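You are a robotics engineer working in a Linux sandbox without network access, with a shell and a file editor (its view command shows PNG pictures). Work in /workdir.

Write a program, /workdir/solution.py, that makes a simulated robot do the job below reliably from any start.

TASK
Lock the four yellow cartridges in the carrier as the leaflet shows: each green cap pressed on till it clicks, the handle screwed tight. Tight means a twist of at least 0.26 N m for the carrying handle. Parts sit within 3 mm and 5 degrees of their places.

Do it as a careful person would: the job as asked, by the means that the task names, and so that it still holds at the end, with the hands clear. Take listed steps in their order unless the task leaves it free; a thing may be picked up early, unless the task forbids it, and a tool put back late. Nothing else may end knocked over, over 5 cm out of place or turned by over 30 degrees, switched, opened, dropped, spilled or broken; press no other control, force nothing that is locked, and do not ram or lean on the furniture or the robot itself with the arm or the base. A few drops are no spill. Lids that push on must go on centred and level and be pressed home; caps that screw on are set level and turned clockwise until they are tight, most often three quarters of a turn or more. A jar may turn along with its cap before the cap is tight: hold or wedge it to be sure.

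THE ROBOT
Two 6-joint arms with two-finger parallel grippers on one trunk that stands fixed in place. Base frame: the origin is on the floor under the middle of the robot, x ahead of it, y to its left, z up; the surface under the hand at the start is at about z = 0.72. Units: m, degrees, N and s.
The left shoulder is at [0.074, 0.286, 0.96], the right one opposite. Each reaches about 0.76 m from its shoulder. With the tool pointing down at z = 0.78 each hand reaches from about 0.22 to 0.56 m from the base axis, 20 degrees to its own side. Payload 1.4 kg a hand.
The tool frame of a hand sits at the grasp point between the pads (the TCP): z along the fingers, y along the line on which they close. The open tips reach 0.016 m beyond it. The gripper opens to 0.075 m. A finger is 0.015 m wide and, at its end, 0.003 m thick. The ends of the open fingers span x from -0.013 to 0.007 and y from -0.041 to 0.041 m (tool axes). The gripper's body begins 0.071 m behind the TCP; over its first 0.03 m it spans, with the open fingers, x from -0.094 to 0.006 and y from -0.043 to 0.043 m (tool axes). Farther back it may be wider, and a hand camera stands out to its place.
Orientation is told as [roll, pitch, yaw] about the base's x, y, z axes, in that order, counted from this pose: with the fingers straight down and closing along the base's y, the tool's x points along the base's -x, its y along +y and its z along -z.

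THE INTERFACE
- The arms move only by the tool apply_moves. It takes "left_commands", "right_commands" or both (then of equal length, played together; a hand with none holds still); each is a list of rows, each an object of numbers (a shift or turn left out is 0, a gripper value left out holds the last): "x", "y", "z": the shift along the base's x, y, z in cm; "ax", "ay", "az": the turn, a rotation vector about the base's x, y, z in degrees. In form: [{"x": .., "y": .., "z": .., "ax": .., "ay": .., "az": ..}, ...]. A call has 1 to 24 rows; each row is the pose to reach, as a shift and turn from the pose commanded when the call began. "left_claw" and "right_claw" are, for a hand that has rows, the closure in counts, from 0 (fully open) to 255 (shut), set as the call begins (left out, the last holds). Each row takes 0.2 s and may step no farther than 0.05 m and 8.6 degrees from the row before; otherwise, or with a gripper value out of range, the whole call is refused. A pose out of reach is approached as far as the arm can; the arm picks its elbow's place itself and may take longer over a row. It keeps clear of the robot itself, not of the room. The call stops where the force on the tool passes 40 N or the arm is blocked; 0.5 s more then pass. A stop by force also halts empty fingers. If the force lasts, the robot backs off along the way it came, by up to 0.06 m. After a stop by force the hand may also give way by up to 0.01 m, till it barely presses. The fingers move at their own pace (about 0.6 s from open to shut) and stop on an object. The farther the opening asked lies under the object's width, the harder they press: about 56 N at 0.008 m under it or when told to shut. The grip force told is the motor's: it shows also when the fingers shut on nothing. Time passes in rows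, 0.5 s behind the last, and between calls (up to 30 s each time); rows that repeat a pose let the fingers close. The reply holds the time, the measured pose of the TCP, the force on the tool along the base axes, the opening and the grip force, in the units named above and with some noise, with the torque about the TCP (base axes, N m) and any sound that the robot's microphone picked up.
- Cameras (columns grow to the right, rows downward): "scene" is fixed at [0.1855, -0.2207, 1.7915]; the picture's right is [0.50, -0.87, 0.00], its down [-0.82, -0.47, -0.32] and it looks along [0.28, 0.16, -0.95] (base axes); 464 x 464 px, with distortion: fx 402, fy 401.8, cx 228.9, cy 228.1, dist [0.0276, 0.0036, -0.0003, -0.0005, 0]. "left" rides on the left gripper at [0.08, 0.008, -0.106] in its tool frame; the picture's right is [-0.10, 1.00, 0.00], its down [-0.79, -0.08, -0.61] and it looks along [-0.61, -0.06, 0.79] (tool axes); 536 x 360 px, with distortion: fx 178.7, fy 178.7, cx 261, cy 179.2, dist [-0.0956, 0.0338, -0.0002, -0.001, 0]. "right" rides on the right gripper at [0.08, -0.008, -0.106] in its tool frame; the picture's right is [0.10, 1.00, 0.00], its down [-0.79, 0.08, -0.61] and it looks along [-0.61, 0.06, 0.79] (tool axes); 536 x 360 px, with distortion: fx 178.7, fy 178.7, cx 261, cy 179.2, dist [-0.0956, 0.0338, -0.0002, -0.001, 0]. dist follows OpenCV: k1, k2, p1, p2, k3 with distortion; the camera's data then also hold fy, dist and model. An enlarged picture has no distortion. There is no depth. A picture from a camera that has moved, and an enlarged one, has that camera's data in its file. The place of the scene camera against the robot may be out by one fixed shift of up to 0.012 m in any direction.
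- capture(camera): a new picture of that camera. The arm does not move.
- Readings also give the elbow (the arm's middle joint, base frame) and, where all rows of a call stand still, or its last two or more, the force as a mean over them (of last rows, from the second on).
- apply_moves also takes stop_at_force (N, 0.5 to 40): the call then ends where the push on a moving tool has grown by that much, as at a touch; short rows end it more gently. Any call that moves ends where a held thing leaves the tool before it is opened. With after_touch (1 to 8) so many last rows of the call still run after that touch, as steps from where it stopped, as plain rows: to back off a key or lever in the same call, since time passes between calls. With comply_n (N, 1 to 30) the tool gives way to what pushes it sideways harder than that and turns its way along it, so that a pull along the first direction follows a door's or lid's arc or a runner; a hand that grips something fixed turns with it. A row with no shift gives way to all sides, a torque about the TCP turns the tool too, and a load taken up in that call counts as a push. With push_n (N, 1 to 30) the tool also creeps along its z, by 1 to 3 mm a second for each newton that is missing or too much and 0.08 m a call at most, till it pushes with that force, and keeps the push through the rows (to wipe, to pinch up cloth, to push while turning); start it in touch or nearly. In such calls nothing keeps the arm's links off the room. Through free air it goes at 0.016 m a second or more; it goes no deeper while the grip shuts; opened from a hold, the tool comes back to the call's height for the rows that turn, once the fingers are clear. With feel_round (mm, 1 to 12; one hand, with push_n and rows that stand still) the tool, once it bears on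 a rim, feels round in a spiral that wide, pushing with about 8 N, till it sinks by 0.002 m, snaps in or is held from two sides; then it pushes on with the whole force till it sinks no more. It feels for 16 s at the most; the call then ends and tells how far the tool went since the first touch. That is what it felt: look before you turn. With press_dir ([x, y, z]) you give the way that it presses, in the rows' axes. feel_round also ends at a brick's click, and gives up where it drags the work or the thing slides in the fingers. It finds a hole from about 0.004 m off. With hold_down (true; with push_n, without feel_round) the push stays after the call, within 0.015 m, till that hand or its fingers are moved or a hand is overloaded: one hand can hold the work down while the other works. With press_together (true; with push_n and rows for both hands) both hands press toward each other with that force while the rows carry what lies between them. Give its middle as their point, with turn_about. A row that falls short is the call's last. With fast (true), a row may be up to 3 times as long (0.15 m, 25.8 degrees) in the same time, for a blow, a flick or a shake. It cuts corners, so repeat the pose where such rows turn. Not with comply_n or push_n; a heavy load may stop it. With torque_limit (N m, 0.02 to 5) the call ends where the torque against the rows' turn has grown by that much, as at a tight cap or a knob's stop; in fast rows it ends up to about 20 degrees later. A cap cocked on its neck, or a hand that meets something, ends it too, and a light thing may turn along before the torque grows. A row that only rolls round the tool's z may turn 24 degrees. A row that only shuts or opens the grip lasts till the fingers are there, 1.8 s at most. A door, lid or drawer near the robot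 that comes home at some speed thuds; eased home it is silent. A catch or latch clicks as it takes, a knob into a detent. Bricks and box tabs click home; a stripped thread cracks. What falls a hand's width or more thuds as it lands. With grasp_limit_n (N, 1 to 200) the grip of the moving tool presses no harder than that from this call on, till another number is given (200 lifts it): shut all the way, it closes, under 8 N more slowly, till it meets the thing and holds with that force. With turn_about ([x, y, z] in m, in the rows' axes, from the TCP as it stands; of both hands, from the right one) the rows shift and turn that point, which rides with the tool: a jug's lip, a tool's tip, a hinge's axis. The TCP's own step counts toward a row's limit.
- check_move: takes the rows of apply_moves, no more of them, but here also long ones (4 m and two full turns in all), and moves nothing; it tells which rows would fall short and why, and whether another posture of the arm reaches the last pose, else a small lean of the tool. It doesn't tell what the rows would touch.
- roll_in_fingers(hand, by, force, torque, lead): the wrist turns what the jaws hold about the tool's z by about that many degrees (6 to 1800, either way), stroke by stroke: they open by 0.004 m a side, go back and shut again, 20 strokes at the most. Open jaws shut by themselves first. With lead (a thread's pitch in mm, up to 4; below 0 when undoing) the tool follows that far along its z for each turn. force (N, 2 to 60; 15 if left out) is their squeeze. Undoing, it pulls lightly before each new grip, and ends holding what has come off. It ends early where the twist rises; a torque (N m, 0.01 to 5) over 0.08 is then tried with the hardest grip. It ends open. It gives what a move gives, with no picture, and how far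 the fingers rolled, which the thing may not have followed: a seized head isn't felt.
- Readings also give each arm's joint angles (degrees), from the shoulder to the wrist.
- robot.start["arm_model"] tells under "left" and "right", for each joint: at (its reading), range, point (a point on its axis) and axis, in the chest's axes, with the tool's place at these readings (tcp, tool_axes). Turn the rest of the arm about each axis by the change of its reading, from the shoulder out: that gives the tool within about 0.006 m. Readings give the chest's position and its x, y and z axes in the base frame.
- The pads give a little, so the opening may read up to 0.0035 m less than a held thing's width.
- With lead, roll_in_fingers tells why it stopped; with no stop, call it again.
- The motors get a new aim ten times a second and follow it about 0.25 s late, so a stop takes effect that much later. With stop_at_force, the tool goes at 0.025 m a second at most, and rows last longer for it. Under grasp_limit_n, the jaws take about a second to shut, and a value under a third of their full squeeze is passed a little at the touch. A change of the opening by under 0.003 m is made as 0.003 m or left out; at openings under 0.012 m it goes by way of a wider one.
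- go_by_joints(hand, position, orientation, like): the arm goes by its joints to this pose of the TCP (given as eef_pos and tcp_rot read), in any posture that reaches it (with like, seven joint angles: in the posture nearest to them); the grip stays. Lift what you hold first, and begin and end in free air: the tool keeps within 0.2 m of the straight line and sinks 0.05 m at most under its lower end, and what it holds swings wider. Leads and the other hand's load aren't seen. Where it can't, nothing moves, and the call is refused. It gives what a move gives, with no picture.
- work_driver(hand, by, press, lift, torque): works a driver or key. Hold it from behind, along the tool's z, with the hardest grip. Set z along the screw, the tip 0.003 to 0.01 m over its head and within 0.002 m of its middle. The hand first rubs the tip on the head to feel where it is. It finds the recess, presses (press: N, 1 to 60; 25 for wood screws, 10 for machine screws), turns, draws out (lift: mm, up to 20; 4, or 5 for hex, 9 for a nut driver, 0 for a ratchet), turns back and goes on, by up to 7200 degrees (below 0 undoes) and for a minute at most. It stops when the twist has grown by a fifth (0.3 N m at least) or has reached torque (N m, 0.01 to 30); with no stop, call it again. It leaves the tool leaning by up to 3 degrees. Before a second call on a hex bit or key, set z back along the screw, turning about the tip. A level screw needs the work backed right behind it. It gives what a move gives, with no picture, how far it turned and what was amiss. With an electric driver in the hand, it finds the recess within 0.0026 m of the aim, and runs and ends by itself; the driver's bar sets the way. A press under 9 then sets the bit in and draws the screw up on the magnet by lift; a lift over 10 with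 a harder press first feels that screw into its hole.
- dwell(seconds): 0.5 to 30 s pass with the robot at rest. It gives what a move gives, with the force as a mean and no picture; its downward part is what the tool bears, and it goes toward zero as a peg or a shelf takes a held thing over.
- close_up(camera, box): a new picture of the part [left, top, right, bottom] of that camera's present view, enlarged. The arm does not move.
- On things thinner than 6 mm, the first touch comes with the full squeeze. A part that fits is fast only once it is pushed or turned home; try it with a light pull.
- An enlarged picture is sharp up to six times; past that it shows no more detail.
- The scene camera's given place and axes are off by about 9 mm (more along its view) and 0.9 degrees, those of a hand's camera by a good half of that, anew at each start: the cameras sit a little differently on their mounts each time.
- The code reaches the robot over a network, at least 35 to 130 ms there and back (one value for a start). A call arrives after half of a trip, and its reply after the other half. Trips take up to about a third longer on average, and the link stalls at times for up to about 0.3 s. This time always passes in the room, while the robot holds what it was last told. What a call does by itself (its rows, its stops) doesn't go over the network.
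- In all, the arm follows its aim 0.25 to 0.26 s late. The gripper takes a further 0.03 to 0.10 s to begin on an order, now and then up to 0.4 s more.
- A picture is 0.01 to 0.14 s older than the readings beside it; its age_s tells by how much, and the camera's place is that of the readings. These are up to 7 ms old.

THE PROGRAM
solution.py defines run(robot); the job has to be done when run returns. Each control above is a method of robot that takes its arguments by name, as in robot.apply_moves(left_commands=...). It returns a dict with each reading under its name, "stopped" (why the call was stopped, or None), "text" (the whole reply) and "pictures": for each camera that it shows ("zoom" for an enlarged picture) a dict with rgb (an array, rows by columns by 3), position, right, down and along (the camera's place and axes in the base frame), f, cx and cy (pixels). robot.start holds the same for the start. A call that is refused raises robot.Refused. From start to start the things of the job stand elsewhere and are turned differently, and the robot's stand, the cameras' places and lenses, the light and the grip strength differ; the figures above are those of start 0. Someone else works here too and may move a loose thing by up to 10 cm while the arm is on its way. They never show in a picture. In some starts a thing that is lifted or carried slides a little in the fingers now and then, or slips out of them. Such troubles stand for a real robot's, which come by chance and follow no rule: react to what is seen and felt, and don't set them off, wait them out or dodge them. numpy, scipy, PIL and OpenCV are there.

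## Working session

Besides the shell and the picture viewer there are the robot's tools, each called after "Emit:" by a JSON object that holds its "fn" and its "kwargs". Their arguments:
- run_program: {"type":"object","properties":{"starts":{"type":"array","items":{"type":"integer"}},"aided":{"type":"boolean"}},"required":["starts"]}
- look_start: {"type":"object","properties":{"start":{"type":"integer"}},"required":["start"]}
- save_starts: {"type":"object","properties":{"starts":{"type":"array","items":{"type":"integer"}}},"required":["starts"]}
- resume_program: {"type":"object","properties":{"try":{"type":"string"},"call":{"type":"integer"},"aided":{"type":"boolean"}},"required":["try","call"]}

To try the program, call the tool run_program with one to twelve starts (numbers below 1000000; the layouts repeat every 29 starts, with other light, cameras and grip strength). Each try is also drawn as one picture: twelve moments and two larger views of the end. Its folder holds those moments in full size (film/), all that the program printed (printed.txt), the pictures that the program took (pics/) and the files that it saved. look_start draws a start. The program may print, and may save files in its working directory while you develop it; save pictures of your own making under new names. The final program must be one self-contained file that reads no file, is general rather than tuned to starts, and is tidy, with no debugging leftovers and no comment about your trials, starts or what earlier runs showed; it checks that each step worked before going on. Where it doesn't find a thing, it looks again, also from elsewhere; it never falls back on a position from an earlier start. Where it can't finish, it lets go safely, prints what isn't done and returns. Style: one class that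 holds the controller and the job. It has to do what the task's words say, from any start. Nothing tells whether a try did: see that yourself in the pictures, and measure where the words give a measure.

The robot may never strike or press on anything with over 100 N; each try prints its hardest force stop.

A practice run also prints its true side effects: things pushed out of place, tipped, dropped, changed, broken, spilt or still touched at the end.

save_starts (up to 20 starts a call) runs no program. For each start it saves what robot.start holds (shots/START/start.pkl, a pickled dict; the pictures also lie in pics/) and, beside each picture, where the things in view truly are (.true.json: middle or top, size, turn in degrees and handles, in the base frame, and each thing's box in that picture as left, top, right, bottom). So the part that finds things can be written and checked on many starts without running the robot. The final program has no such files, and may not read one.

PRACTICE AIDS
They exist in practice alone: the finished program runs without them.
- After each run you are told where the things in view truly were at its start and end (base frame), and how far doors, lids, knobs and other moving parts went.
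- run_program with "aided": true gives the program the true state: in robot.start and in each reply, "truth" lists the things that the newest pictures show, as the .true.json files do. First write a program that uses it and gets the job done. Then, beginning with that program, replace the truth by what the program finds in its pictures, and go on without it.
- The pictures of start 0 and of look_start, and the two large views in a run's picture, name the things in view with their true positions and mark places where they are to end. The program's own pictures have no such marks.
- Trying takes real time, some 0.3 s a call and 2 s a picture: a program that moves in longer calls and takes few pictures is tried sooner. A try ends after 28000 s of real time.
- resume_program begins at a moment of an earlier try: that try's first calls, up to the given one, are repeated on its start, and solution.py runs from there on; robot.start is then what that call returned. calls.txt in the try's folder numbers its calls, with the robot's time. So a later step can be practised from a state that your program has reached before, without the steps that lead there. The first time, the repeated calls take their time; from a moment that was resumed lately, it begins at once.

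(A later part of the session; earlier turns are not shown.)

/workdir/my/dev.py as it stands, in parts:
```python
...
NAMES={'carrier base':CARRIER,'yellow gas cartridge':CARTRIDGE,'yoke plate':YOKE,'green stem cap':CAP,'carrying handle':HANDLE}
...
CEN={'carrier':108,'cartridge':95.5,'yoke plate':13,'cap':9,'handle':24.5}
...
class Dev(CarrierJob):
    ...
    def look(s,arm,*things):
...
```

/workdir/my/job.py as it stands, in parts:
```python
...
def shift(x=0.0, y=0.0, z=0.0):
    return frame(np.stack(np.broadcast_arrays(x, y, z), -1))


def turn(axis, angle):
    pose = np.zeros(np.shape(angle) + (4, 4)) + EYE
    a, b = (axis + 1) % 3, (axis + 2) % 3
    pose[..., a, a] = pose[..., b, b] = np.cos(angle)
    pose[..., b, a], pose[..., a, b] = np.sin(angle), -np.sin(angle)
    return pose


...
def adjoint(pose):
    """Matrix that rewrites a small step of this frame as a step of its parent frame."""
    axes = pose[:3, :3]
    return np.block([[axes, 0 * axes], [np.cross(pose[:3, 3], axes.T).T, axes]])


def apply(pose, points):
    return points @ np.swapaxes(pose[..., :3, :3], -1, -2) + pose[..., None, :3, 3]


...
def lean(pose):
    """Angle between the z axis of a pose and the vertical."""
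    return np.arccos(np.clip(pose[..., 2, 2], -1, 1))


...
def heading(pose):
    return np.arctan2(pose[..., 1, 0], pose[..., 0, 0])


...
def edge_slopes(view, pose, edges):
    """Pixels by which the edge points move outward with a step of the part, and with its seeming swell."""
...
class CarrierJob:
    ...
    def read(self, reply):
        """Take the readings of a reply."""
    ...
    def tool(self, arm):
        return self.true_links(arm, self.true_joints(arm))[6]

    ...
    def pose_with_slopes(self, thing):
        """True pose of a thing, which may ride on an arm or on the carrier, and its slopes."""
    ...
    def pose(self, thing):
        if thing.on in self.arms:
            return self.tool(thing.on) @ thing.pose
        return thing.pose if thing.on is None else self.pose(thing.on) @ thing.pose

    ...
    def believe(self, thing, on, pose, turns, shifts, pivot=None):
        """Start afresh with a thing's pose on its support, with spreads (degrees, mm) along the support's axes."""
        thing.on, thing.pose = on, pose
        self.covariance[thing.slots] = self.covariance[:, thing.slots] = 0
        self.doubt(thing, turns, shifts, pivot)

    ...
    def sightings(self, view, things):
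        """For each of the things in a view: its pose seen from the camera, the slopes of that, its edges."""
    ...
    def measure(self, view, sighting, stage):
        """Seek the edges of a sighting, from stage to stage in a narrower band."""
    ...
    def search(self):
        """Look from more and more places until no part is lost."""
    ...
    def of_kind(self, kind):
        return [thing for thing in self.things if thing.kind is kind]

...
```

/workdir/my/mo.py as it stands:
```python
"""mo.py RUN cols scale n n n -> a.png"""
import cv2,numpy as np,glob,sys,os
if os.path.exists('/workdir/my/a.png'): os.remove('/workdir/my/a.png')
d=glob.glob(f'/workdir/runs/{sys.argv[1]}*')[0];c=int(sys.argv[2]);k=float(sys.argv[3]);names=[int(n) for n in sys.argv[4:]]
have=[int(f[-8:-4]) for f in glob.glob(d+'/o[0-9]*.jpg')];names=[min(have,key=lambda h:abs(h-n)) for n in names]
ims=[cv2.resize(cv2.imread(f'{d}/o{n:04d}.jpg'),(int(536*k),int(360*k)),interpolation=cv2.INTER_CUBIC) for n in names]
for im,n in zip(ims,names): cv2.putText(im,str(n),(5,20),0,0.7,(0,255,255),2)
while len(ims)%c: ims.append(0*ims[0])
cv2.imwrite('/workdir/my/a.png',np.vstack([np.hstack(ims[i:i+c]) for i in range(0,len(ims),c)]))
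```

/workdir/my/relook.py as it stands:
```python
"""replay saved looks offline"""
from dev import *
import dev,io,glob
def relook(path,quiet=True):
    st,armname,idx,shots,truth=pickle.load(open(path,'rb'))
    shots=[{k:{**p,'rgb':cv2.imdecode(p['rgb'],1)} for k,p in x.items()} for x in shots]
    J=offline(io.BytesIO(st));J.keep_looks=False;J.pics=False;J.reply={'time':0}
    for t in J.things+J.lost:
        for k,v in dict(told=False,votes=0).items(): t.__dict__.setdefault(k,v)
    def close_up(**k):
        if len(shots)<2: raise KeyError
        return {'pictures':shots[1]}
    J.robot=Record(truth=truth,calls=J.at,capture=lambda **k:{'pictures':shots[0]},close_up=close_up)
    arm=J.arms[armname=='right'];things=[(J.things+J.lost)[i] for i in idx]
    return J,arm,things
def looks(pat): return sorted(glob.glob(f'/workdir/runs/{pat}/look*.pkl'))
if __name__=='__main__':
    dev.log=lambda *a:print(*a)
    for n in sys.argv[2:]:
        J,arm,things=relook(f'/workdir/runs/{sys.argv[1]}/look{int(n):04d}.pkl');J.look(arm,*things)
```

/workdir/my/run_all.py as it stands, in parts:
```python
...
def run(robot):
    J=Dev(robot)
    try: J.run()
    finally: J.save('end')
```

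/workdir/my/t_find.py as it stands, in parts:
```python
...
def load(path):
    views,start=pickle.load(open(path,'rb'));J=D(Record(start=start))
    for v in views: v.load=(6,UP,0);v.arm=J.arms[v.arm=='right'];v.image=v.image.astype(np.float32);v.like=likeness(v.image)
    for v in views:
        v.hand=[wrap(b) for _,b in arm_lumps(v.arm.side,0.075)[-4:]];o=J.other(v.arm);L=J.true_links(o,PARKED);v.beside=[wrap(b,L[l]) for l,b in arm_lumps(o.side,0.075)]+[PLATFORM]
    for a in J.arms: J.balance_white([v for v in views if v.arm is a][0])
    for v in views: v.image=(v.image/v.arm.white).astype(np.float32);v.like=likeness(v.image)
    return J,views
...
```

```bash
cd /workdir/my; export OMP_NUM_THREADS=1; cat t_cap.py; python3 t_cap.py 038_start32 038_start44 038_start29 038_start30 038_start33
```

```text
import pickle,sys,numpy as np,re
np.set_printoptions(precision=1,suppress=True,linewidth=220)
for run in sys.argv[1:]:
    L=pickle.load(open(f'/workdir/runs/{run}/log.pkl','rb'));txt=open(f'/workdir/runs/{run}/log.txt').read()
    i0=int(re.search(r'#(\d+) t\d+ SEATED yoke',txt).group(1))
    calls=[int(x) for x in re.findall(r'#(\d+) t\d+ (?:press|sunk)',txt) if int(x)>i0]
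    last=0
    for i in calls:
        n,k,o=L[i-1];h='left' if 'left_commands' in k else 'right';T=o['truth'];p=np.array(o[h+'_eef_pos'])
        caps=[t for t in T if 'cap' in t['name']];cans=[t for t in T if 'gas' in t['name']]
        if not caps or not cans: continue
        c=min(caps,key=lambda t:np.linalg.norm(p-t['centre']));g=min(cans,key=lambda t:np.linalg.norm(np.array(c['centre'])-t['centre']))
        if i>last+1: print()
        last=i
        print(run,i,h[0],(np.array(c['centre'])-g['centre'])*1000,c['tilt'],'can',np.array(g['centre'])*1000,g['tilt'],'F',o[h+'_ft_force'],o.get('heard') or '',(o.get('stopped') or '')[:30])
print(c,g)

038_start32 328 r [ 0.  0. 95.] 2 can [315. -20. 839.] 0 F [2.3, 2.0, 1.9]  
038_start32 329 r [ 0.  0. 94.] 0 can [315. -20. 839.] 0 F [-2.6, -4.3, -3.8] snap 

038_start32 360 r [ 0.  0. 96.] 1 can [315.  59. 838.] 0 F [-4.3, -4.9, -3.2]  
038_start32 361 r [ 0.  0. 94.] 0 can [315.  59. 839.] 0 F [-4.5, -6.7, -3.9] snap 

038_start32 391 r [ 1.  0. 96.] 1 can [395. -20. 838.] 0 F [-1.0, -1.1, 0.8]  
038_start32 392 r [ 0.  1. 94.] 1 can [395. -20. 839.] 0 F [6.1, 5.0, 3.3] snap 

038_start32 424 l [ 0.  3. 97.] 1 can [395.  59. 838.] 0 F [4.6, -1.1, 1.4]  
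038_start32 425 l [ 0.  1. 97.] 1 can [395.  60. 838.] 0 F [8.7, -1.5, 1.2]  

038_start32 436 l [ 1.  2. 97.] 1 can [395.  60. 838.] 0 F [-3.2, 1.3, -1.5]  
038_start32 437 l [ 1.  1. 97.] 1 can [395.  60. 839.] 0 F [-5.7, 1.1, -1.0]  

038_start32 449 l [ -1.   4. 100.] 1 can [395.  60. 838.] 0 F [-1.1, 0.2, 0.1]  
038_start32 450 l [-1.  4. 98.] 13 can [395.  60. 838.] 0 F [-6.0, 0.9, -0.3]  

038_start32 459 l [ 1.  2. 97.] 13 can [396.  61. 839.] 1 F [-4.9, 1.3, -0.5]  
038_start32 460 l [ 1.  1. 97.] 10 can [395.  60. 838.] 0 F [-1.5, -0.2, -1.0]  

038_start32 470 l [ -2.   7. 106.] 8 can [395.  60. 838.] 0 F [-4.0, 0.4, -0.4]  

038_start32 477 l [ -1.   2. 101.] 10 can [395.  60. 838.] 0 F [-6.0, 1.3, -2.2]  
038_start32 478 l [ 1.  1. 98.] 7 can [394.  60. 838.] 0 F [2.2, -1.1, 1.4]  

038_start32 485 l [ -1.   2. 100.] 7 can [394.  60. 838.] 0 F [0.4, 0.3, 0.7]  
038_start32 486 l [-2.  2. 99.] 13 can [394.  60. 838.] 0 F [-5.5, 1.0, -2.9]  

038_start32 496 l [ 2.  1. 98.] 13 can [394.  60. 838.] 0 F [1.1, -0.1, 0.7]  
038_start32 497 l [ 1.  1. 94.] 2 can [395.  61. 839.] 0 F [0.5, 0.5, -0.7] snap 

038_start32 532 r [ 0.  0. 95.] 0 can [395. -20. 838.] 0 F [7.0, 0.8, 2.5]  

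038_start44 281 l [ 0.  0. 96.] 0 can [466.  60. 838.] 0 F [3.1, -1.9, 2.2]  
038_start44 282 l [ 0.  0. 95.] 0 can [466.  60. 838.] 0 F [-6.6, 3.3, -1.5] snap 

038_start44 316 r [ 0.  0. 96.] 1 can [465. -19. 838.] 0 F [2.2, 1.2, 2.4]  
038_start44 317 r [ 0. -1. 94.] 1 can [465. -19. 839.] 0 F [-1.4, -1.0, 0.1] snap 

038_start44 355 l [ 1. -4. 98.] 1 can [546.  61. 839.] 1 F [3.4, -1.1, 6.0]  
038_start44 356 l [ 0. -5. 97.] 0 can [546.  59. 839.] 0 F [-11.5, 5.3, -0.1]  

038_start44 362 l [ 0.  0. 96.] 0 can [546.  59. 839.] 0 F [1.4, -1.1, 0.8]  
038_start44 363 l [ 0.  1. 94.] 1 can [546.  59. 839.] 0 F [-3.8, 1.9, -4.8] snap 

038_start44 395 l [-52. 348. -91.] 96 can [466.  60. 838.] 0 F [-0.8, -1.4, 5.9]  

038_start44 426 l [ 0. -1. 95.] 0 can [545. -21. 839.] 0 F [-4.9, 3.9, 0.9]  
038_start44 427 l [ 0. -1. 94.] 0 can [546. -21. 839.] 0 F [6.6, -3.4, 1.0] snap 

038_start44 457 r [ 0.  0. 95.] 0 can [465. -20. 838.] 0 F [2.3, 2.3, 0.1]  

038_start44 464 r [ 0.  0. 95.] 0 can [465. -20. 838.] 0 F [3.2, 2.0, 0.5]  

038_start44 473 r [ 0.  0. 95.] 0 can [465. -20. 838.] 0 F [2.8, 3.0, 3.9]  

038_start44 480 r [ 0.  0. 95.] 0 can [465. -20. 838.] 0 F [0.2, 0.3, 1.3]  

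038_start44 488 r [ 0.  0. 95.] 0 can [465. -20. 838.] 0 F [0.2, 0.4, 1.6]  

038_start44 497 r [ 0.  0. 95.] 0 can [465. -20. 838.] 0 F [-0.4, -0.8, -3.1]  

038_start44 505 r [ 0.  0. 95.] 0 can [465. -20. 838.] 0 F [-4.3, 0.1, 2.0]  

038_start44 512 r [ 0.  0. 95.] 0 can [465. -20. 838.] 0 F [6.9, 5.2, -0.4]  

038_start44 521 r [ 0.  0. 95.] 0 can [465. -20. 838.] 0 F [-1.3, -0.4, 2.0]  

038_start44 529 r [ 0.  0. 95.] 0 can [465. -20. 838.] 0 F [-0.3, 1.2, -1.8]  

038_start44 539 r [ 0.  0. 95.] 0 can [465. -20. 838.] 0 F [-3.0, -1.9, 0.5]  

038_start44 547 r [ 0.  0. 95.] 0 can [465. -20. 838.] 0 F [1.5, 1.7, 0.9]  

038_start44 556 r [ 0.  0. 95.] 0 can [465. -20. 838.] 0 F [5.1, 2.3, 1.6]  

038_start44 564 r [ 0.  0. 95.] 0 can [465. -20. 838.] 0 F [1.1, 1.2, 1.4]  

038_start44 571 r [ 0.  0. 95.] 0 can [465. -20. 838.] 0 F [0.4, -0.4, -0.6]  

038_start44 580 r [ 0.  0. 95.] 0 can [465. -20. 838.] 0 F [2.0, 3.3, 2.5]  

038_start29 274 r [-1. -1. 96.] 2 can [415. -70. 839.] 0 F [2.2, 1.4, 0.7]  
038_start29 275 r [ 0.  0. 95.] 0 can [415. -70. 838.] 0 F [-5.5, -3.4, -3.1] snap 

038_start29 306 r [ 1.  2. 96.] 1 can [495. -71. 839.] 1 F [2.6, 1.0, 0.9]  
038_start29 307 r [-1.  3. 94.] 0 can [495. -70. 839.] 0 F [-7.8, -4.6, -3.7]  

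038_start29 313 r [ 0.  0. 95.] 1 can [495. -70. 839.] 0 F [1.6, 1.7, 1.6]  
038_start29 314 r [ 0.  0. 95.] 0 can [495. -69. 838.] 0 F [3.7, 2.4, 0.3] snap 

038_start29 345 r [-1.  1. 95.] 1 can [415.  10. 839.] 0 F [-3.9, -3.6, -1.4]  
038_start29 346 r [ 0.  0. 94.] 0 can [415.  10. 839.] 0 F [-4.4, -2.6, -0.9] snap 

038_start29 372 r [ 1.  0. 95.] 0 can [495.  11. 839.] 0 F [1.8, 1.9, 2.9]  
038_start29 373 r [ 0.  0. 94.] 0 can [495.  11. 839.] 0 F [-7.0, -6.8, -4.0] snap 

038_start29 405 r [ 0.  0. 95.] 0 can [416.  10. 838.] 0 F [0.2, -1.9, 2.0]  

038_start30 291 r [-1.  0. 98.] 0 can [366. -70. 838.] 0 F [2.2, 1.6, 0.4]  
038_start30 292 r [ 0.  0. 95.] 0 can [366. -70. 838.] 0 F [-3.8, -2.1, -2.9] snap 

038_start30 319 l [ 0.  1. 96.] 0 can [365.  10. 838.] 0 F [0.8, -1.3, 1.5]  
038_start30 320 l [-1.  0. 95.] 0 can [365.  11. 838.] 0 F [8.3, -6.3, 4.9] snap 

038_start30 345 r [ 0.  0. 96.] 1 can [446. -70. 838.] 0 F [4.2, 1.8, 3.1]  
038_start30 346 r [ 0.  0. 95.] 0 can [446. -70. 838.] 0 F [2.7, 1.3, 1.8] snap 

038_start30 376 l [ 0. -1. 95.] 1 can [446.  10. 839.] 0 F [1.7, -1.4, 2.6]  
038_start30 377 l [ 1. -1. 94.] 1 can [446.   9. 839.] 1 F [3.0, -1.9, 4.5] snap 

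038_start30 406 r [ 0.  0. 95.] 0 can [366. -70. 838.] 0 F [1.4, 0.9, -1.7]  

038_start33 312 r [ 0.  0. 95.] 0 can [414. -20. 839.] 0 F [-4.0, -1.7, -1.2]  
038_start33 313 r [ 0.  0. 95.] 0 can [415. -21. 838.] 0 F [9.9, 7.8, 3.1] snap 

038_start33 345 l [ 1.  1. 96.] 3 can [415.  61. 839.] 1 F [1.3, -0.1, 1.4]  
038_start33 346 l [-1.  1. 95.] 1 can [415.  59. 838.] 0 F [-7.4, 4.4, -3.3] snap 

038_start33 378 r [ 0.  0. 95.] 2 can [495. -20. 839.] 0 F [3.1, 2.0, 2.3]  
038_start33 379 r [-1.  0. 94.] 1 can [494. -21. 839.] 1 F [-9.6, -7.0, -5.1] snap 

038_start33 411 r [ 0.  0. 95.] 0 can [495.  59. 839.] 0 F [2.8, 2.7, 2.2]  
038_start33 412 r [ 0.  0. 95.] 0 can [495.  59. 838.] 0 F [-4.8, -4.5, -3.9] snap 

038_start33 441 r [ 0.  0. 95.] 0 can [415. -21. 838.] 0 F [-2.5, -0.3, 4.2]  

038_start33 469 r [ 0.  0. 95.] 0 can [414.  59. 838.] 0 F [2.3, 1.3, -0.2]  
{'name': 'green stem cap', 'centre': [0.414, 0.059, 0.933], 'size': [0.025, 0.025, 0.018], 'yaw': 71.0, 'tilt': 0, 'foot_top_z': [0.924, 0.942]} {'name': 'yellow gas cartridge', 'centre': [0.414, 0.059, 0.838], 'size': [0.066, 0.066, 0.191], 'yaw': 145.0, 'tilt': 0, 'foot_top_z': [0.743, 0.934]}
```

```bash
cd /workdir/my; export OMP_NUM_THREADS=1; python3 - <<'E'
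import pickle,numpy as np
np.set_printoptions(precision=1,suppress=True,linewidth=220)
def show(run,calls):
    L=pickle.load(open(f'/workdir/runs/{run}/log.pkl','rb'))
    for i in calls:
        n,k,o=L[i-1];h='left' if 'left_commands' in k else 'right';r=k[h+'_commands'];m=max(r,key=lambda x:-x['z'])
        print(run[-2:],i,h[0],len(r),np.array(list(m.values())),'dt',round(o['time']-L[i-2][2]['time'],1),o[h+'_joint angles'],o.get('heard') or '',[x for x in o if 'reach' in x])
show('038_start32',[329,361,392,425,437,450,460,478,486,497])
show('038_start33',[313,346,379,412]);show('038_start30',[292,320,346,377]);show('038_start44',[282,317,363,427])
E
grep -h "press at" ../runs/03[2-5]*/log.txt | wc -l
```

```text
32 329 r 17 [-2.7 -2.6 -5.7 -9.4  9.6 -0. ] dt 4.1 [46.7, 19.0, 0.0, 88.8, 57.5, 91.5, 3.1] snap []
32 361 r 17 [ -4.   -5.3  -7.8 -16.6  12.6  -0.1] dt 4.0 [53.4, 24.0, 0.0, 83.7, 48.0, 89.2, -4.2] snap []
32 392 r 17 [ -7.4  -5.8  -8.6 -15.9  20.6   0.1] dt 4.3 [40.0, 15.6, 0.0, 98.4, 33.0, 92.6, 0.9] snap []
32 425 l 17 [-3.2  5.5 -8.3 19.6  9.1 -0.7] dt 4.0 [21.1, 21.0, 0.0, 92.7, 59.6, 68.4, 102.4]  []
32 437 l 17 [-3.5  5.8 -8.7 20.8 10.  -0.8] dt 4.0 [21.1, 21.4, 0.0, 92.1, 60.4, 68.6, 102.4]  []
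32 450 l 17 [-3.6  6.2 -9.4 22.2 10.6 -0.9] dt 4.1 [20.7, 20.8, 0.0, 93.2, 59.7, 68.4, 102.0]  []
32 460 l 17 [-3.9  6.6 -9.6 23.4 10.9 -1.1] dt 4.0 [20.9, 21.6, 0.0, 92.2, 60.0, 68.5, 102.2]  []
32 478 l 17 [ -4.2   6.9 -10.2  24.6  11.6  -1.3] dt 4.0 [21.2, 21.2, 0.0, 92.4, 59.9, 69.0, 102.3]  []
32 486 l 17 [ -4.4   7.3 -10.1  25.5  11.9  -1.5] dt 4.0 [21.4, 20.5, 0.0, 93.2, 59.8, 69.2, 102.6]  []
32 497 l 17 [ -4.8   7.8 -10.6  26.6  12.6  -2. ] dt 4.0 [21.6, 21.4, 0.0, 92.5, 59.8, 70.4, 103.1] snap []
33 313 r 17 [ -3.8  -3.2  -7.8 -11.2  12.8  -0.2] dt 4.2 [39.5, 33.0, 0.0, 68.3, 59.9, 90.1, 1.1] snap []
33 346 l 17 [-4.5  2.8 -7.1  9.2 14.7 -0.2] dt 3.9 [34.3, 25.5, 0.0, 80.3, 54.6, 92.5, 3.9] snap []
33 379 r 17 [ -6.7  -4.5 -10.3 -13.9  20.6  -0.1] dt 4.0 [33.6, 38.1, 0.0, 62.0, 51.0, 89.7, -0.3] snap []
33 412 r 17 [ -8.1  -7.  -13.1 -20.6  24.4  -0. ] dt 3.9 [40.7, 41.5, 0.0, 59.3, 40.8, 90.7, 2.3] snap []
30 292 r 17 [-2.5 -2.1 -5.8 -7.8  9.5  0.1] dt 4.1 [35.6, 20.5, 0.0, 87.0, 58.8, 87.9, -1.4] snap []
30 320 l 17 [-2.9  3.3 -6.7 11.6 10.3 -0.1] dt 4.2 [42.5, 26.7, 0.0, 77.4, 59.1, 85.8, -1.9] snap []
30 346 r 17 [-4.1 -2.6 -7.5 -9.1 14.2  0.3] dt 4.0 [29.7, 31.1, 0.0, 71.9, 58.7, 88.7, 2.5] snap []
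30 377 l 17 [-8.   6.1 -9.8 16.8 22.4 -0.4] dt 4.1 [37.9, 22.8, 0.0, 88.0, 33.9, 94.1, 10.9] snap []
44 282 l 17 [-4.3  2.5 -8.1  9.  15.1 -0. ] dt 3.9 [30.3, 37.1, 0.0, 62.5, 61.3, 89.2, -1.3] snap []
44 317 r 17 [ -5.5  -4.1  -9.5 -13.6  18.4  -0.1] dt 4.0 [35.7, 36.7, 0.0, 62.1, 55.2, 89.5, 1.7] snap []
44 363 l 17 [ -9.5   4.6 -12.3  13.6  27.7   0.3] dt 3.9 [25.4, 38.0, 0.0, 65.8, 41.2, 87.0, -6.3] snap []
44 427 l 17 [-12.5   8.1 -16.5  21.9  34.6  -0.8] dt 3.9 [35.3, 32.8, 0.0, 85.6, 7.2, 97.2, 3.6] snap []
161
```

```bash
cd /workdir/my; export OMP_NUM_THREADS=1; cat > t_han.py <<'E'
import pickle,sys,numpy as np,re
np.set_printoptions(precision=1,suppress=True,linewidth=220)
for run in sys.argv[1:]:
    L=pickle.load(open(f'/workdir/runs/{run}/log.pkl','rb'));txt=open(f'/workdir/runs/{run}/log.txt').read()
    i0=int(re.findall(r'#(\d+) t\d+ SEATED cap',txt)[-1])
    base=None
    for i,(n,k,o) in enumerate(L,1):
        for t in o.get('truth') or []:
            if 'yoke' in t['name']: base=np.array(t['centre'])
        m=re.search(rf'#{i} t\d+ (sink|sunk) (at\[.*?\] lean\[.*?\])',txt)
        if i>i0 and m:
            h=[t for t in o['truth'] if 'handle' in t['name']]
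            if h and abs(h[0]['centre'][2]-.972)<.02: print(run[-2:],i,m.group(1),m.group(2),'true',(np.array(h[0]['centre'])-base)*1000,h[0]['tilt'])
E
python3 t_han.py 038_start44; grep "look handle" ../runs/038_start44/log.txt | cut -c1-170
```

```text
44 455 sink at[ 0.5 -0.1  5.2] lean[-0.1  0.1] true [-3.  0. 48.] 1
44 456 sink at[1.1 0.7 4.8] lean[-0.3 -0.1] true [-2.  0. 47.] 0
44 457 sunk at[1.8 0.5 5. ] lean[ 0.4 -0.3] true [-2.  0. 46.] 1
44 462 sink at[ 0.2 -0.2  5. ] lean[-0.3 -0.1] true [-3. -2. 48.] 0
44 463 sink at[0.9 1.1 4.9] lean[-0.9 -0.4] true [-2. -1. 47.] 0
44 464 sunk at[0.9 1.6 5.3] lean[-0.6 -0.3] true [-2. -1. 47.] 0
44 471 sink at[ 0.2 -0.1  5.1] lean[-0.2 -0.1] true [-4. -2. 48.] 0
44 472 sink at[2.3 0.1 4.6] lean[-0.6 -0.4] true [-3. -1. 47.] 0
44 473 sunk at[1.9 1.3 4.9] lean[-0.1 -0.2] true [-2.  0. 47.] 0
44 478 sink at[ 0.5 -0.2  5.1] lean[-0.3 -0.2] true [-4. -3. 48.] 0
44 479 sink at[0.6 0.5 4.9] lean[-0.8 -0.5] true [-3. -3. 47.] 1
44 480 sunk at[-0.4 -0.5  5.8] lean[-0.3 -0.2] true [-5. -4. 48.] 0
44 486 sink at[0.5 0.  5.1] lean[-0.3 -0.2] true [-4. -2. 48.] 0
44 487 sink at[0.8 0.1 4.9] lean[-0.9 -0.6] true [-3. -2. 47.] 1
44 488 sunk at[0.9 0.1 5.4] lean[-0.2 -0.2] true [-3. -1. 48.] 0
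44 495 sink at[-0.7  0.6  5. ] lean[-0.5  0. ] true [-5. -1. 48.] 0
44 496 sink at[0.8 0.6 4.6] lean[-1.  -0.4] true [-4. -1. 47.] 1
44 497 sunk at[-0.5  0.6  6. ] lean[-0.4 -0. ] true [-5. -2. 48.] 0
44 503 sink at[ 0.4 -0.2  5.7] lean[-0.1 -0.2] true [-4. -1. 48.] 0
44 504 sink at[0.6 2.2 4.2] lean[-0.6 -0.5] true [-3.  0. 47.] 1
44 505 sunk at[1.9 0.4 4.9] lean[-0.3 -0.1] true [-2.  0. 47.] 0
44 510 sink at[ 0.6 -0.4  5.1] lean[-0.  0.] true [-4. -2. 48.] 0
44 511 sink at[1.8 1.2 4.4] lean[-0.8 -0.5] true [-3. -1. 47.] 1
44 512 sunk at[1.6 1.4 5.6] lean[-0.6 -0.3] true [-3. -1. 47.] 0
44 519 sink at[-0.2 -0.2  5. ] lean[-0.3 -0.2] true [-5. -2. 48.] 0
44 520 sink at[1.3 1.4 4.8] lean[-1.  -0.7] true [-4. -1. 47.] 1
44 521 sunk at[0.9 0.8 5.5] lean[-0.5 -0.2] true [-5. -1. 47.] 0
44 527 sink at[ 0.6 -0.2  4.6] lean[-0.2  0. ] true [-4. -2. 48.] 0
44 528 sink at[1.3 1.6 5. ] lean[-0.8 -0.3] true [-2. -2. 47.] 0
44 529 sunk at[ 0.6 -0.3  6.1] lean[-0.3 -0. ] true [-3. -3. 48.] 0
44 537 sink at[-0.2 -0.2  4. ] lean[-0.1 -0.2] true [-2. -3. 47.] 0
44 538 sink at[1.2 0.9 3.7] lean[-0.7 -0.6] true [-1. -2. 47.] 1
44 539 sunk at[1.  0.5 4.1] lean[-0.2 -0.4] true [-1. -1. 47.] 0
44 545 sink at[1.3 0.4 4.2] lean[-0.2  0.2] true [-1. -2. 48.] 0
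44 546 sink at[1.6 2.3 4.5] lean[-0.7 -0.1] true [ 0. -2. 47.] 0
44 547 sunk at[0.8 1.8 4.6] lean[-0. -0.] true [-2. -1. 47.] 0
44 554 sink at[0.5 1.4 4.5] lean[-0.5 -0.1] true [ 0. -3. 47.] 0
44 555 sink at[2.8 1.  4.2] lean[-1.  -0.4] true [ 1. -2. 48.] 1
44 556 sunk at[1.5 0.8 5.6] lean[-0.4 -0.1] true [ 0. -3. 47.] 0
44 562 sink at[ 0.1 -0.1  4.6] lean[-0.2 -0.1] true [-3. -4. 47.] 0
44 563 sink at[1.8 0.7 3.9] lean[-0.7 -0.5] true [-1. -3. 47.] 1
44 564 sunk at[0.  0.9 5.2] lean[ 0.1 -0.1] true [-2. -4. 48.] 0
44 569 sink at[ 0.4 -0.3  5.4] lean[-0.   0.2] true [-2. -4. 48.] 0
44 570 sink at[0.7 0.7 4. ] lean[-0.6 -0.2] true [-1. -3. 47.] 1
44 571 sunk at[0.7 0.4 5.3] lean[-0.2 -0. ] true [-1. -4. 47.] 0
44 577 sink at[0.3 1.4 3.4] lean[-0.1 -0. ] true [-2.  0. 47.] 0
44 578 sink at[ 2.4  0.4 -0.3] lean[-0.4 -0.1] true [-1.  1. 42.] 0
44 579 sink at[ 0.9  1.  -0.4] lean[-0.4 -0.1] true [-1.  1. 42.] 0
44 580 sunk at[0.7 1.9 0.2] lean[-0.3 -0.2] true [-1.  1. 42.] 0
  #437 t614 look handle m0.96 p0.91 err[-1.7  1.8 -1.5] true[-159.  -196.   -11.5] tilt 102.4/103 yaw 90.0
  #441 t616 look handle m0.97 p0.93 err[-1.6  1.8 -1.5] true[-159.  -196.   -11.5] tilt 102.4/103 yaw 90.0
  #446 t621 look handle m1.00 p0.96 err[-1.   1.  -1.3] true[-163.  -196.    23.5] tilt 103.0/103 yaw 90.0 hand[ 6.6  0.1 12.4]
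  #449 t626 look handle m0.95 p0.98 err[1.4 2.7 0.1] true[  0.   -3.  237.5] tilt 0.5/0 yaw 128.0 hand[ 6.6  0.1 12.5]
  #532 t730 look handle m0.95 p0.96 err[-0.3  2.2 -0.5] true[ -3.   -5.  218.5] tilt 1.1/1 yaw 129.0 hand[ 6.8  0.1 12.6]
  #585 t792 look handle m0.96 p0.85 err[ 0.1  0.4 -0.7] true[  0.    0.  210.5] tilt 0.2/0 yaw 129.0
  #590 t800 look handle m0.96 p0.94 err[-0.1  0.3 -0.1] true[  0.    0.  210.5] tilt 0.1/0 yaw 129.0
  #594 t802 look handle m0.99 p0.96 err[ 0.   0.2 -0.2] true[  0.    0.  210.5] tilt 0.0/0 yaw 129.0
  #722 t1022 look handle m1.00 p0.92 err[-0.   0.4 -0.2] true[  0.    0.  205.5] tilt 0.1/0 yaw 113.0
```

```bash
cd /workdir/my; export OMP_NUM_THREADS=1; cat > t_cov.py <<'E'
from relook import *
import re
dev.log=lambda *a:None
def rel(J,t):
    p,s=J.pose_with_slopes(t);c,sc=J.pose_with_slopes(J.carrier)
    d=(s-adjoint(inv(p)@c)@sc)[3:];C=p[:3,:3]@d@J.covariance@d.T@p[:3,:3].T
    return np.sqrt(np.linalg.eigvalsh(C[:2,:2]))*1000,C[:2,:2]
for f in looks(sys.argv[1]):
    J,arm,things=relook(f)
    if things and things[0] is arm.held and things[0].kind is not CARTRIDGE and norm((J.pose(things[0])-J.carrier.pose)[:2,3])<.07:
        type(J).note=lambda *a:None
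        try: v=J.look(arm,*things)
        except KeyError: continue
        t=things[0];T=J.robot.truth;ref=YOKE if t.kind is not YOKE else CARTRIDGE
        e=lambda t:apply(J.pose(t),np.array([0,0,CEN[t.kind.name]/1000]))[0]
        def near(t,off):
            o=[o for o in T if NAMES.get(o['name']) is t.kind];return min((e(t)-off-o['centre'] for o in o),key=norm)+off if o else np.full(3,np.nan)
        off=near(t,0*UP) if t.kind is not CAP else near(J.of_kind(YOKE)[0],0*UP)
        r=np.nanmean([near(x,off) for x in J.of_kind(CARTRIDGE)],0)
        print(f[18:],t.kind.name[:3],'tilt',round(180-lean(J.tool(arm))/DEG),'sd',rel(J,t)[0],'err',(near(t,off)-r)*1000,'m',[None if x.match is None else round(x.match,2) for x in (t,*J.of_kind(YOKE))])
E
python3 t_cov.py '03[58]*' 2>&1 | cut -c1-150
```

```text
start0/look0382.pkl yok tilt 31 sd [0.4 0.6] err [-0.9  0.1  0.3] m [np.float64(0.96), np.float64(0.96)]
start0/look0415.pkl cap tilt 21 sd [0.4 0.8] err [1.  0.6 0.1] m [np.float64(0.82), np.float64(0.75)]
start0/look0459.pkl cap tilt 25 sd [0.3 0.8] err [ 0.4  0.  -0.7] m [np.float64(0.98), np.float64(0.82)]
start0/look0489.pkl cap tilt 30 sd [0.3 0.8] err [-0.7  0.7 -0.2] m [np.float64(0.76), np.float64(0.81)]
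start0/look0523.pkl cap tilt 41 sd [0.3 0.9] err [-0.2 -0.3  0.5] m [np.float64(0.75), np.float64(0.9)]
start0/look0559.pkl han tilt 69 sd [0.4 0.5] err [ 1.1  0.8 -2.6] m [np.float64(0.75), np.float64(0.52)]
start13/look0237.pkl yok tilt 36 sd [0.5 0.7] err [-0.  -2.   0.4] m [np.float64(0.9), np.float64(0.9)]
start13/look0292.pkl cap tilt 22 sd [0.4 0.8] err [0.3 0.9 0.5] m [np.float64(0.98), np.float64(0.84)]
start13/look0322.pkl cap tilt 26 sd [0.3 0.8] err [0.1 0.5 0. ] m [np.float64(0.9), np.float64(0.82)]
start13/look0354.pkl cap tilt 25 sd [0.3 0.8] err [-0.   1.   0.5] m [np.float64(0.67), np.float64(0.72)]
start13/look0403.pkl cap tilt 31 sd [0.3 0.8] err [-0.4  0.1 -0.3] m [np.float64(1.0), np.float64(0.88)]
start13/look0436.pkl han tilt 90 sd [0.5 0.8] err [ 1.  -0.  -1.8] m [None, np.float64(0.5)]
start14/look0185.pkl yok tilt 21 sd [0.4 0.5] err [-0.5 -0.1 -1.3] m [np.float64(0.94), np.float64(0.94)]
start14/look0225.pkl cap tilt 15 sd [0.5 0.8] err [ 0.8 -0.9 -0.3] m [np.float64(0.93), np.float64(0.79)]
start14/look0261.pkl cap tilt 10 sd [0.4 0.6] err [ 0.2 -0.4 -1.4] m [np.float64(0.58), np.float64(0.36)]
start14/look0293.pkl cap tilt 14 sd [0.4 0.5] err [ 0.3 -0.  -0.3] m [np.float64(0.97), np.float64(0.41)]
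start14/look0327.pkl cap tilt 46 sd [0.3 0.9] err [-0.2 -0.2 -1.4] m [np.float64(0.79), np.float64(0.91)]
start14/look0390.pkl han tilt 80 sd [0.4 0.8] err [ 2.4 -1.9 -1.3] m [np.float64(0.98), np.float64(0.89)]
start15/look0207.pkl yok tilt 41 sd [0.6 0.8] err [-1.3  0.1 -0.9] m [np.float64(0.91), np.float64(0.91)]
start15/look0241.pkl cap tilt 21 sd [0.5 0.8] err [-0.6 -0.9  1.5] m [np.float64(0.68), np.float64(0.8)]
start15/look0274.pkl cap tilt 22 sd [0.4 0.8] err [-0.1 -0.2 -0.1] m [np.float64(0.69), np.float64(0.8)]
start15/look0311.pkl cap tilt 35 sd [0.3 0.9] err [-1.1 -1.   0.6] m [np.float64(0.69), np.float64(0.87)]
start29/look0224.pkl yok tilt 30 sd [0.4 0.6] err [-0.9  0.   0.1] m [np.float64(0.97), np.float64(0.97)]
start29/look0266.pkl cap tilt 22 sd [0.4 0.8] err [0.4 0.5 1.2] m [np.float64(0.79), np.float64(0.78)]
start29/look0298.pkl cap tilt 25 sd [0.3 0.8] err [-0.1  1.1  1.9] m [np.float64(0.84), np.float64(0.77)]
start29/look0335.pkl cap tilt 32 sd [0.3 0.9] err [-0.3 -0.   1. ] m [np.float64(0.86), np.float64(0.77)]
start29/look0368.pkl cap tilt 42 sd [0.3 0.9] err [-0.2  0.7 -0.2] m [np.float64(0.97), np.float64(0.87)]
start29/look0399.pkl han tilt 69 sd [0.4 0.5] err [ 1.4  0.7 -3. ] m [np.float64(0.94), np.float64(0.51)]
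start30/look0253.pkl yok tilt 26 sd [0.4 0.5] err [-0.9  0.7 -1. ] m [np.float64(0.96), np.float64(0.96)]
start30/look0285.pkl cap tilt 16 sd [0.5 0.7] err [ 1.6  0.6 -0.9] m [np.float64(1.0), np.float64(0.77)]
start30/look0315.pkl cap tilt 16 sd [0.4 0.7] err [ 0.6  0.4 -1.2] m [np.float64(0.8), np.float64(0.77)]
start30/look0341.pkl cap tilt 21 sd [0.3 0.7] err [-1.   0.3 -0.1] m [np.float64(0.93), np.float64(0.72)]
start30/look0369.pkl cap tilt 35 sd [0.3 0.8] err [-0.7  1.2  0.3] m [np.float64(1.0), np.float64(0.79)]
start30/look0399.pkl han tilt 80 sd [0.4 0.8] err [ 1.8  1.5 -1. ] m [np.float64(0.79), np.float64(0.42)]
start32/look0277.pkl yok tilt 31 sd [0.4 0.6] err [-1.2  0.8 -0.9] m [np.float64(0.96), np.float64(0.96)]
start32/look0317.pkl cap tilt 17 sd [0.5 0.8] err [-0.3  0.3 -0.4] m [np.float64(0.83), np.float64(0.77)]
start32/look0350.pkl cap tilt 26 sd [0.3 0.8] err [-0.1  1.6 -0.5] m [np.float64(0.76), np.float64(0.83)]
start32/look0383.pkl cap tilt 35 sd [0.3 0.8] err [-1.5 -0.1  0.1] m [np.float64(1.0), np.float64(0.83)]
start32/look0414.pkl cap tilt 20 sd [0.3 0.4] err [-0.7 -0.6 -1. ] m [np.float64(0.86), np.float64(0.46)]
start32/look0440.pkl cap tilt 21 sd [0.3 0.4] err [-1.2  0.3 -0.9] m [np.float64(0.97), np.float64(0.49)]
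start32/look0463.pkl cap tilt 20 sd [0.3 0.4] err [-1.6 -1.1 -2.7] m [np.float64(0.48), np.float64(0.52)]
start32/look0489.pkl cap tilt 20 sd [0.3 0.4] err [-1.4 -1.4 -2.5] m [np.float64(0.52), np.float64(0.46)]
start32/look0524.pkl han tilt 59 sd [0.3 0.4] err [-0.9  0.  -3.8] m [np.float64(0.7), np.float64(0.68)]
start33/look0271.pkl yok tilt 31 sd [0.4 0.6] err [-0.4 -0.1 -1.4] m [np.float64(0.95), np.float64(0.95)]
start33/look0306.pkl cap tilt 16 sd [0.5 0.8] err [ 0.4  0.7 -0.4] m [np.float64(0.95), np.float64(0.8)]
start33/look0335.pkl cap tilt 21 sd [0.4 0.8] err [ 1.8 -0.1  0.2] m [np.float64(0.63), np.float64(0.78)]
start33/look0371.pkl cap tilt 27 sd [0.3 0.8] err [-0.9 -1.1  0.5] m [np.float64(0.74), np.float64(0.74)]
start33/look0404.pkl cap tilt 35 sd [0.3 0.8] err [-0.4 -0.9 -0.5] m [np.float64(0.62), np.float64(0.83)]
start33/look0463.pkl han tilt 80 sd [0.3 0.8] err [ 1.6  2.1 -1.3] m [np.float64(0.98), np.float64(1.0)]
start44/look0228.pkl yok tilt 41 sd [0.5 0.8] err [-1.   0.2 -1.2] m [np.float64(0.92), np.float64(0.92)]
start44/look0273.pkl cap tilt 20 sd [0.4 0.7] err [-2.2  1.4  1.7] m [np.float64(0.85), np.float64(0.79)]
start44/look0306.pkl cap tilt 21 sd [0.4 0.8] err [-0.1  1.1 -0.6] m [np.float64(0.76), np.float64(0.84)]
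start44/look0342.pkl cap tilt 36 sd [0.3 0.8] err [-1.3  1.7  1.4] m [np.float64(1.0), np.float64(0.75)]
start44/look0420.pkl cap tilt 55 sd [0.3 0.9] err [-0.9  2.1  0.7] m [np.float64(0.5), np.float64(0.72)]
start44/look0449.pkl han tilt 80 sd [0.4 0.8] err [ 1.5  2.3 -0.5] m [np.float64(0.95), np.float64(0.49)]
start44/look0532.pkl han tilt 79 sd [0.4 0.8] err [-0.2  1.8 -1.1] m [np.float64(0.95), np.float64(0.68)]
```

```bash
cd /workdir/my; export OMP_NUM_THREADS=1; cat > t_hres.py <<'E'
from relook import *
import collections
dev.log=lambda *a:None
R=collections.defaultdict(list)
for f in looks('03[58]*'):
    J,arm,things=relook(f);h=J.of_kind(HANDLE)
    if not things or things[0].kind is not HANDLE or things[0].on is not J.carrier: continue
    type(J).note=lambda *a:None
    t=things[0]
    J.believe(t,J.carrier,shift(z=t.pose[2,3])@turn(Z,heading(t.pose)),(.05,.05,3),(.05,.05,1))
    try: v=J.look(arm,*things)[-1]
    except KeyError: continue
    for s in J.sightings(v,[t]):
        J.measure(v,s,5);e=s.edges;sl=s.edge_slopes[:,3:6];mm=s.offsets/norm(sl,axis=1)*1000;n=sl/norm(sl,axis=1,keepdims=True)
        P=e.points*1000;G=collections.defaultdict(list)
        for p,d,m,w in zip(P,n,mm,s.strength):
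            if w<.25 or abs(m)>1.8: continue
            r=np.hypot(*p[:2]);rb=np.hypot(p[1],p[2]-40.5)
            if p[2]<.1: k='collar low rim'
            elif p[2]<14.2: k='collar side'
            elif p[2]<14.4: k='collar top rim'
            elif abs(r-10.7)<.05 and p[2]<36: k='stem'
            elif abs(p[0])>28.9: k='bar end'
            elif abs(p[0])>27.4: k='bar chamfer'
            else: k='bar '+('top' if p[2]>44 else 'under' if p[2]<37 else 'side')
            G[k].append(m)
        for k in G:
            if len(G[k])>2: R[k].append(np.median(G[k]))
    print(f[18:],round(t.pose[2,3]*1000,1),round(t.match,2),end=' | ')
print()
for k in sorted(R): print(f'{k:16s}',len(R[k]),np.round(np.quantile(R[k],[.25,.5,.75]),2).tolist())
E
python3 t_hres.py; python3 mo.py 038_start44 3 0.9 437 446 449 532 594 722
```

```text
start0/look0569.pkl 210.1 0.8 | start0/look0573.pkl 209.8 0.43 | start0/look0579.pkl 210.1 0.97 | start0/look0694.pkl 205.4 0.99 | start13/look0448.pkl 209.7 0.9 | start13/look0453.pkl 210.2 0.81 | start13/look0457.pkl 210.2 0.81 | start13/look0578.pkl 205.4 0.76 | start14/look0402.pkl 210.0 0.74 | start14/look0406.pkl 209.9 0.94 | start14/look0410.pkl 210.0 0.96 | start14/look0528.pkl 205.4 0.99 | start29/look0410.pkl 210.0 0.9 | start29/look0415.pkl 209.9 0.97 | start29/look0419.pkl 210.1 0.99 | start29/look0531.pkl 205.4 1.0 | start30/look0411.pkl 209.9 0.97 | start30/look0416.pkl 210.1 0.89 | start30/look0420.pkl 210.1 0.93 | start30/look0534.pkl 205.4 0.98 | start32/look0538.pkl 209.5 0.65 | start32/look0543.pkl 209.6 0.92 | start32/look0547.pkl 209.7 0.92 | start32/look0652.pkl 205.2 0.93 | start33/look0474.pkl 209.6 0.94 | start33/look0478.pkl 210.1 1.0 | start33/look0482.pkl 210.1 0.97 | start33/look0599.pkl 205.7 0.89 | start44/look0585.pkl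 209.7 0.97 | start44/look0590.pkl 210.0 0.97 | start44/look0594.pkl 210.2 0.97 | start44/look0722.pkl 205.3 1.0 | 
bar chamfer      31 [-0.31, -0.19, -0.1]
bar end          20 [-0.23, -0.15, -0.07]
bar side         10 [0.06, 0.17, 0.31]
bar top          27 [-0.07, 0.01, 0.08]
bar under        30 [0.08, 0.19, 0.31]
collar low rim   28 [-0.37, -0.28, -0.24]
collar side      30 [-0.37, -0.27, -0.18]
collar top rim   31 [-0.14, -0.06, 0.01]
stem             28 [0.07, 0.17, 0.27]
```

View /workdir/my/a.png

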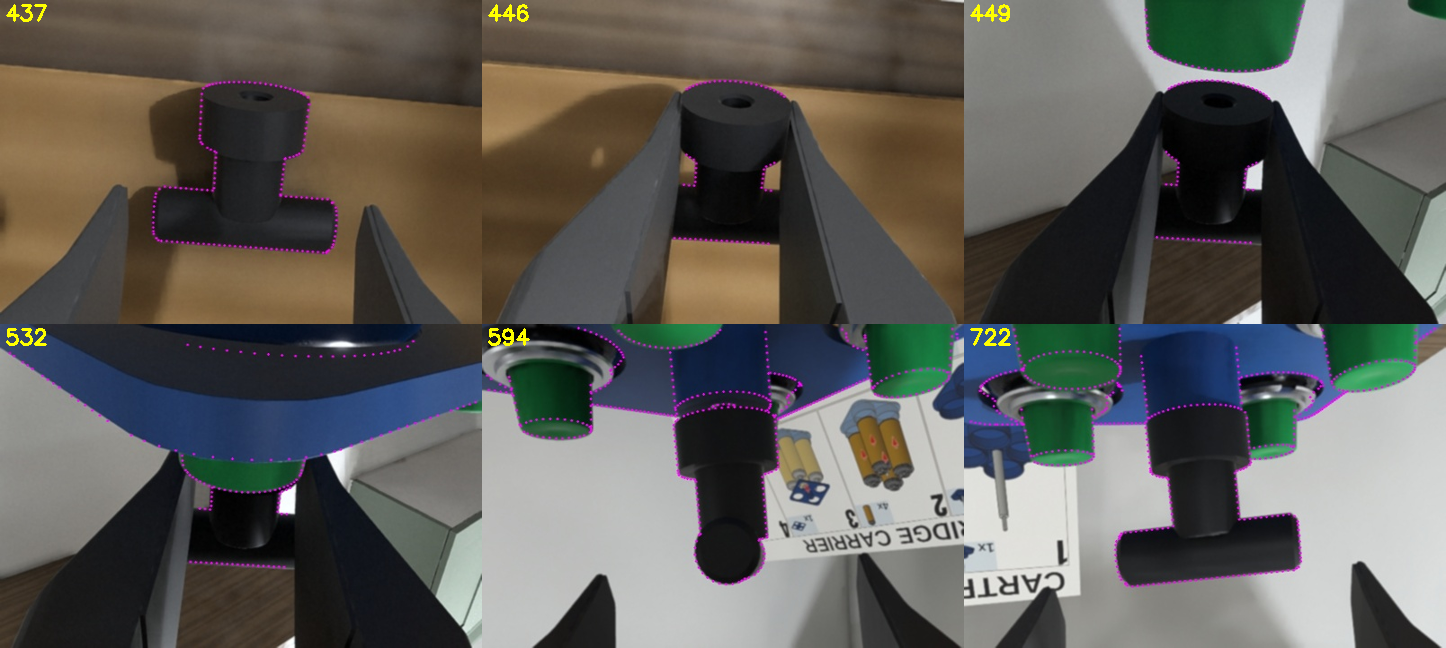

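```bash
cd /workdir/my; export OMP_NUM_THREADS=1; cat > t_res.py <<'E'
from relook import *
import collections
dev.log=lambda *a:None
R=collections.defaultdict(list)
for f in looks('038*')[::2]:
    J,arm,things=relook(f)
    if not J.of_kind(YOKE)[0].seat is not None or not things or things[0].on is None: continue
    type(J).note=lambda *a:None
    try: v=J.look(arm,*things)[-1]
    except KeyError: continue
    for s in J.sightings(v,[t for t in J.things if t.kind in(CAP,YOKE) and (t.match or 0)>.6 and t.on is not None]):
        J.measure(v,s,5);e=s.edges;sl=s.edge_slopes[:,3:6];mm=s.offsets/norm(sl,axis=1)*1000
        P=e.points*1000;G=collections.defaultdict(list)
        for p,m,w,inner in zip(P,mm,s.strength,e.inner):
            if w<.25 or abs(m)>1.8: continue
            r=np.hypot(*p[:2])
            if s.thing.kind is CAP: k=('held ' if s.thing.on in J.arms else 'seated ')+('low rim' if p[2]<1.1 else 'side low' if p[2]<8 else 'side high' if p[2]<16.3 else 'top rim')
            else: k='yoke '+('boss hole' if r<5 else ('boss top' if p[2]>25.9 else 'boss side') if r<15.1 else ('hole ' if norm(np.abs(p[:2])-40)<24.5 else 'corner ' if np.abs(p[:2]).min()>61.1 else 'edge ')+str(round(p[2])))
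            G[k+(' inner' if inner else '')].append(m)
        for k in G:
            if len(G[k])>2: R[k].append(np.median(G[k]))
for k in sorted(R): print(f'{k:26s}',len(R[k]),np.round(np.quantile(R[k],[.25,.5,.75]),2).tolist())
E
python3 t_res.py
```

```text
held low rim               20 [0.1, 0.26, 0.45]
held low rim inner         1 [0.39, 0.39, 0.39]
held side high             1 [-0.07, -0.07, -0.07]
held side low              10 [-0.02, 0.03, 0.12]
held top rim               20 [0.23, 0.35, 0.53]
held top rim inner         19 [-0.63, -0.38, -0.06]
seated low rim             19 [0.27, 0.65, 0.8]
seated side high           40 [0.14, 0.24, 0.31]
seated side low            32 [0.05, 0.15, 0.28]
seated top rim             44 [0.26, 0.35, 0.47]
seated top rim inner       31 [-0.16, -0.05, 0.03]
yoke boss hole             16 [-0.27, -0.08, 0.09]
yoke boss side             4 [-0.01, 0.09, 0.15]
yoke boss side inner       22 [-0.28, -0.06, 0.05]
yoke boss top              24 [-0.29, -0.18, -0.05]
yoke boss top inner        25 [0.07, 0.17, 0.23]
yoke corner 0              7 [-0.08, 0.16, 0.39]
yoke corner 4              24 [0.13, 0.31, 0.45]
yoke edge 0                16 [-0.21, -0.02, 0.08]
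yoke edge 4                29 [0.04, 0.15, 0.31]
yoke hole 0                25 [-0.4, -0.21, -0.13]
yoke hole 4                26 [-0.02, 0.08, 0.25]
yoke hole 4 inner          1 [0.16, 0.16, 0.16]
```

```bash
cd /workdir/my; export OMP_NUM_THREADS=1; cat > t_mc.py <<'E'
import numpy as np
from itertools import product
S=np.array(list(product(np.linspace(-5,5,41),repeat=2)));r2=(S**2).sum(1)
def run(prior,play,pecks,rounds,sd,cap,rng):
    un=np.ones(len(S));off=rng.normal(0,sd,2)
    for c in range(pecks*rounds):
        a=S[(prior*un).argmax()];t=a+rng.normal(0,.9,2)
        if np.linalg.norm(t-off+rng.normal(0,.4,2))<cap: return c+1
        un*=1-.9*np.exp(-((S-t)**2).sum(1)/2/play**2)
        if (c+1)%pecks==0: un**=.5;off=off+rng.normal(0,.5,2)
    return 99
for name,prior,play in [('now',np.exp(-r2/2/1.2**2),.6),('g1.6/.8',np.exp(-r2/2/1.6**2),.8),('t/.6',(1+r2/4/1.2**2)**-2,.6),('t/.8',(1+r2/4/1.2**2)**-2,.8),('t/1',(1+r2/4/1.2**2)**-2,1),('t1.6/.8',(1+r2/4/1.6**2)**-2,.8)]:
    out=[]
    for sd in (1,2,3):
        rng=np.random.default_rng(0);n=np.array([run(prior,play,10,5,sd,1.2,rng) for _ in range(600)]);out.append(f'sd{sd}: mean {n[n<99].mean():.1f} fail {(n==99).mean():.3f}')
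    print(f'{name:8s}',*out,sep=' | ')
E
python3 t_mc.py
```

```text
now      | sd1: mean 4.1 fail 0.012 | sd2: mean 9.8 fail 0.205 | sd3: mean 13.5 fail 0.467
g1.6/.8  | sd1: mean 3.8 fail 0.002 | sd2: mean 8.8 fail 0.125 | sd3: mean 13.0 fail 0.372
t/.6     | sd1: mean 4.1 fail 0.002 | sd2: mean 10.3 fail 0.165 | sd3: mean 14.4 fail 0.440
t/.8     | sd1: mean 4.1 fail 0.003 | sd2: mean 10.0 fail 0.137 | sd3: mean 14.0 fail 0.373
t/1      | sd1: mean 4.0 fail 0.002 | sd2: mean 10.2 fail 0.095 | sd3: mean 14.3 fail 0.293
t1.6/.8  | sd1: mean 3.9 fail 0.000 | sd2: mean 10.4 fail 0.108 | sd3: mean 12.8 fail 0.320
```

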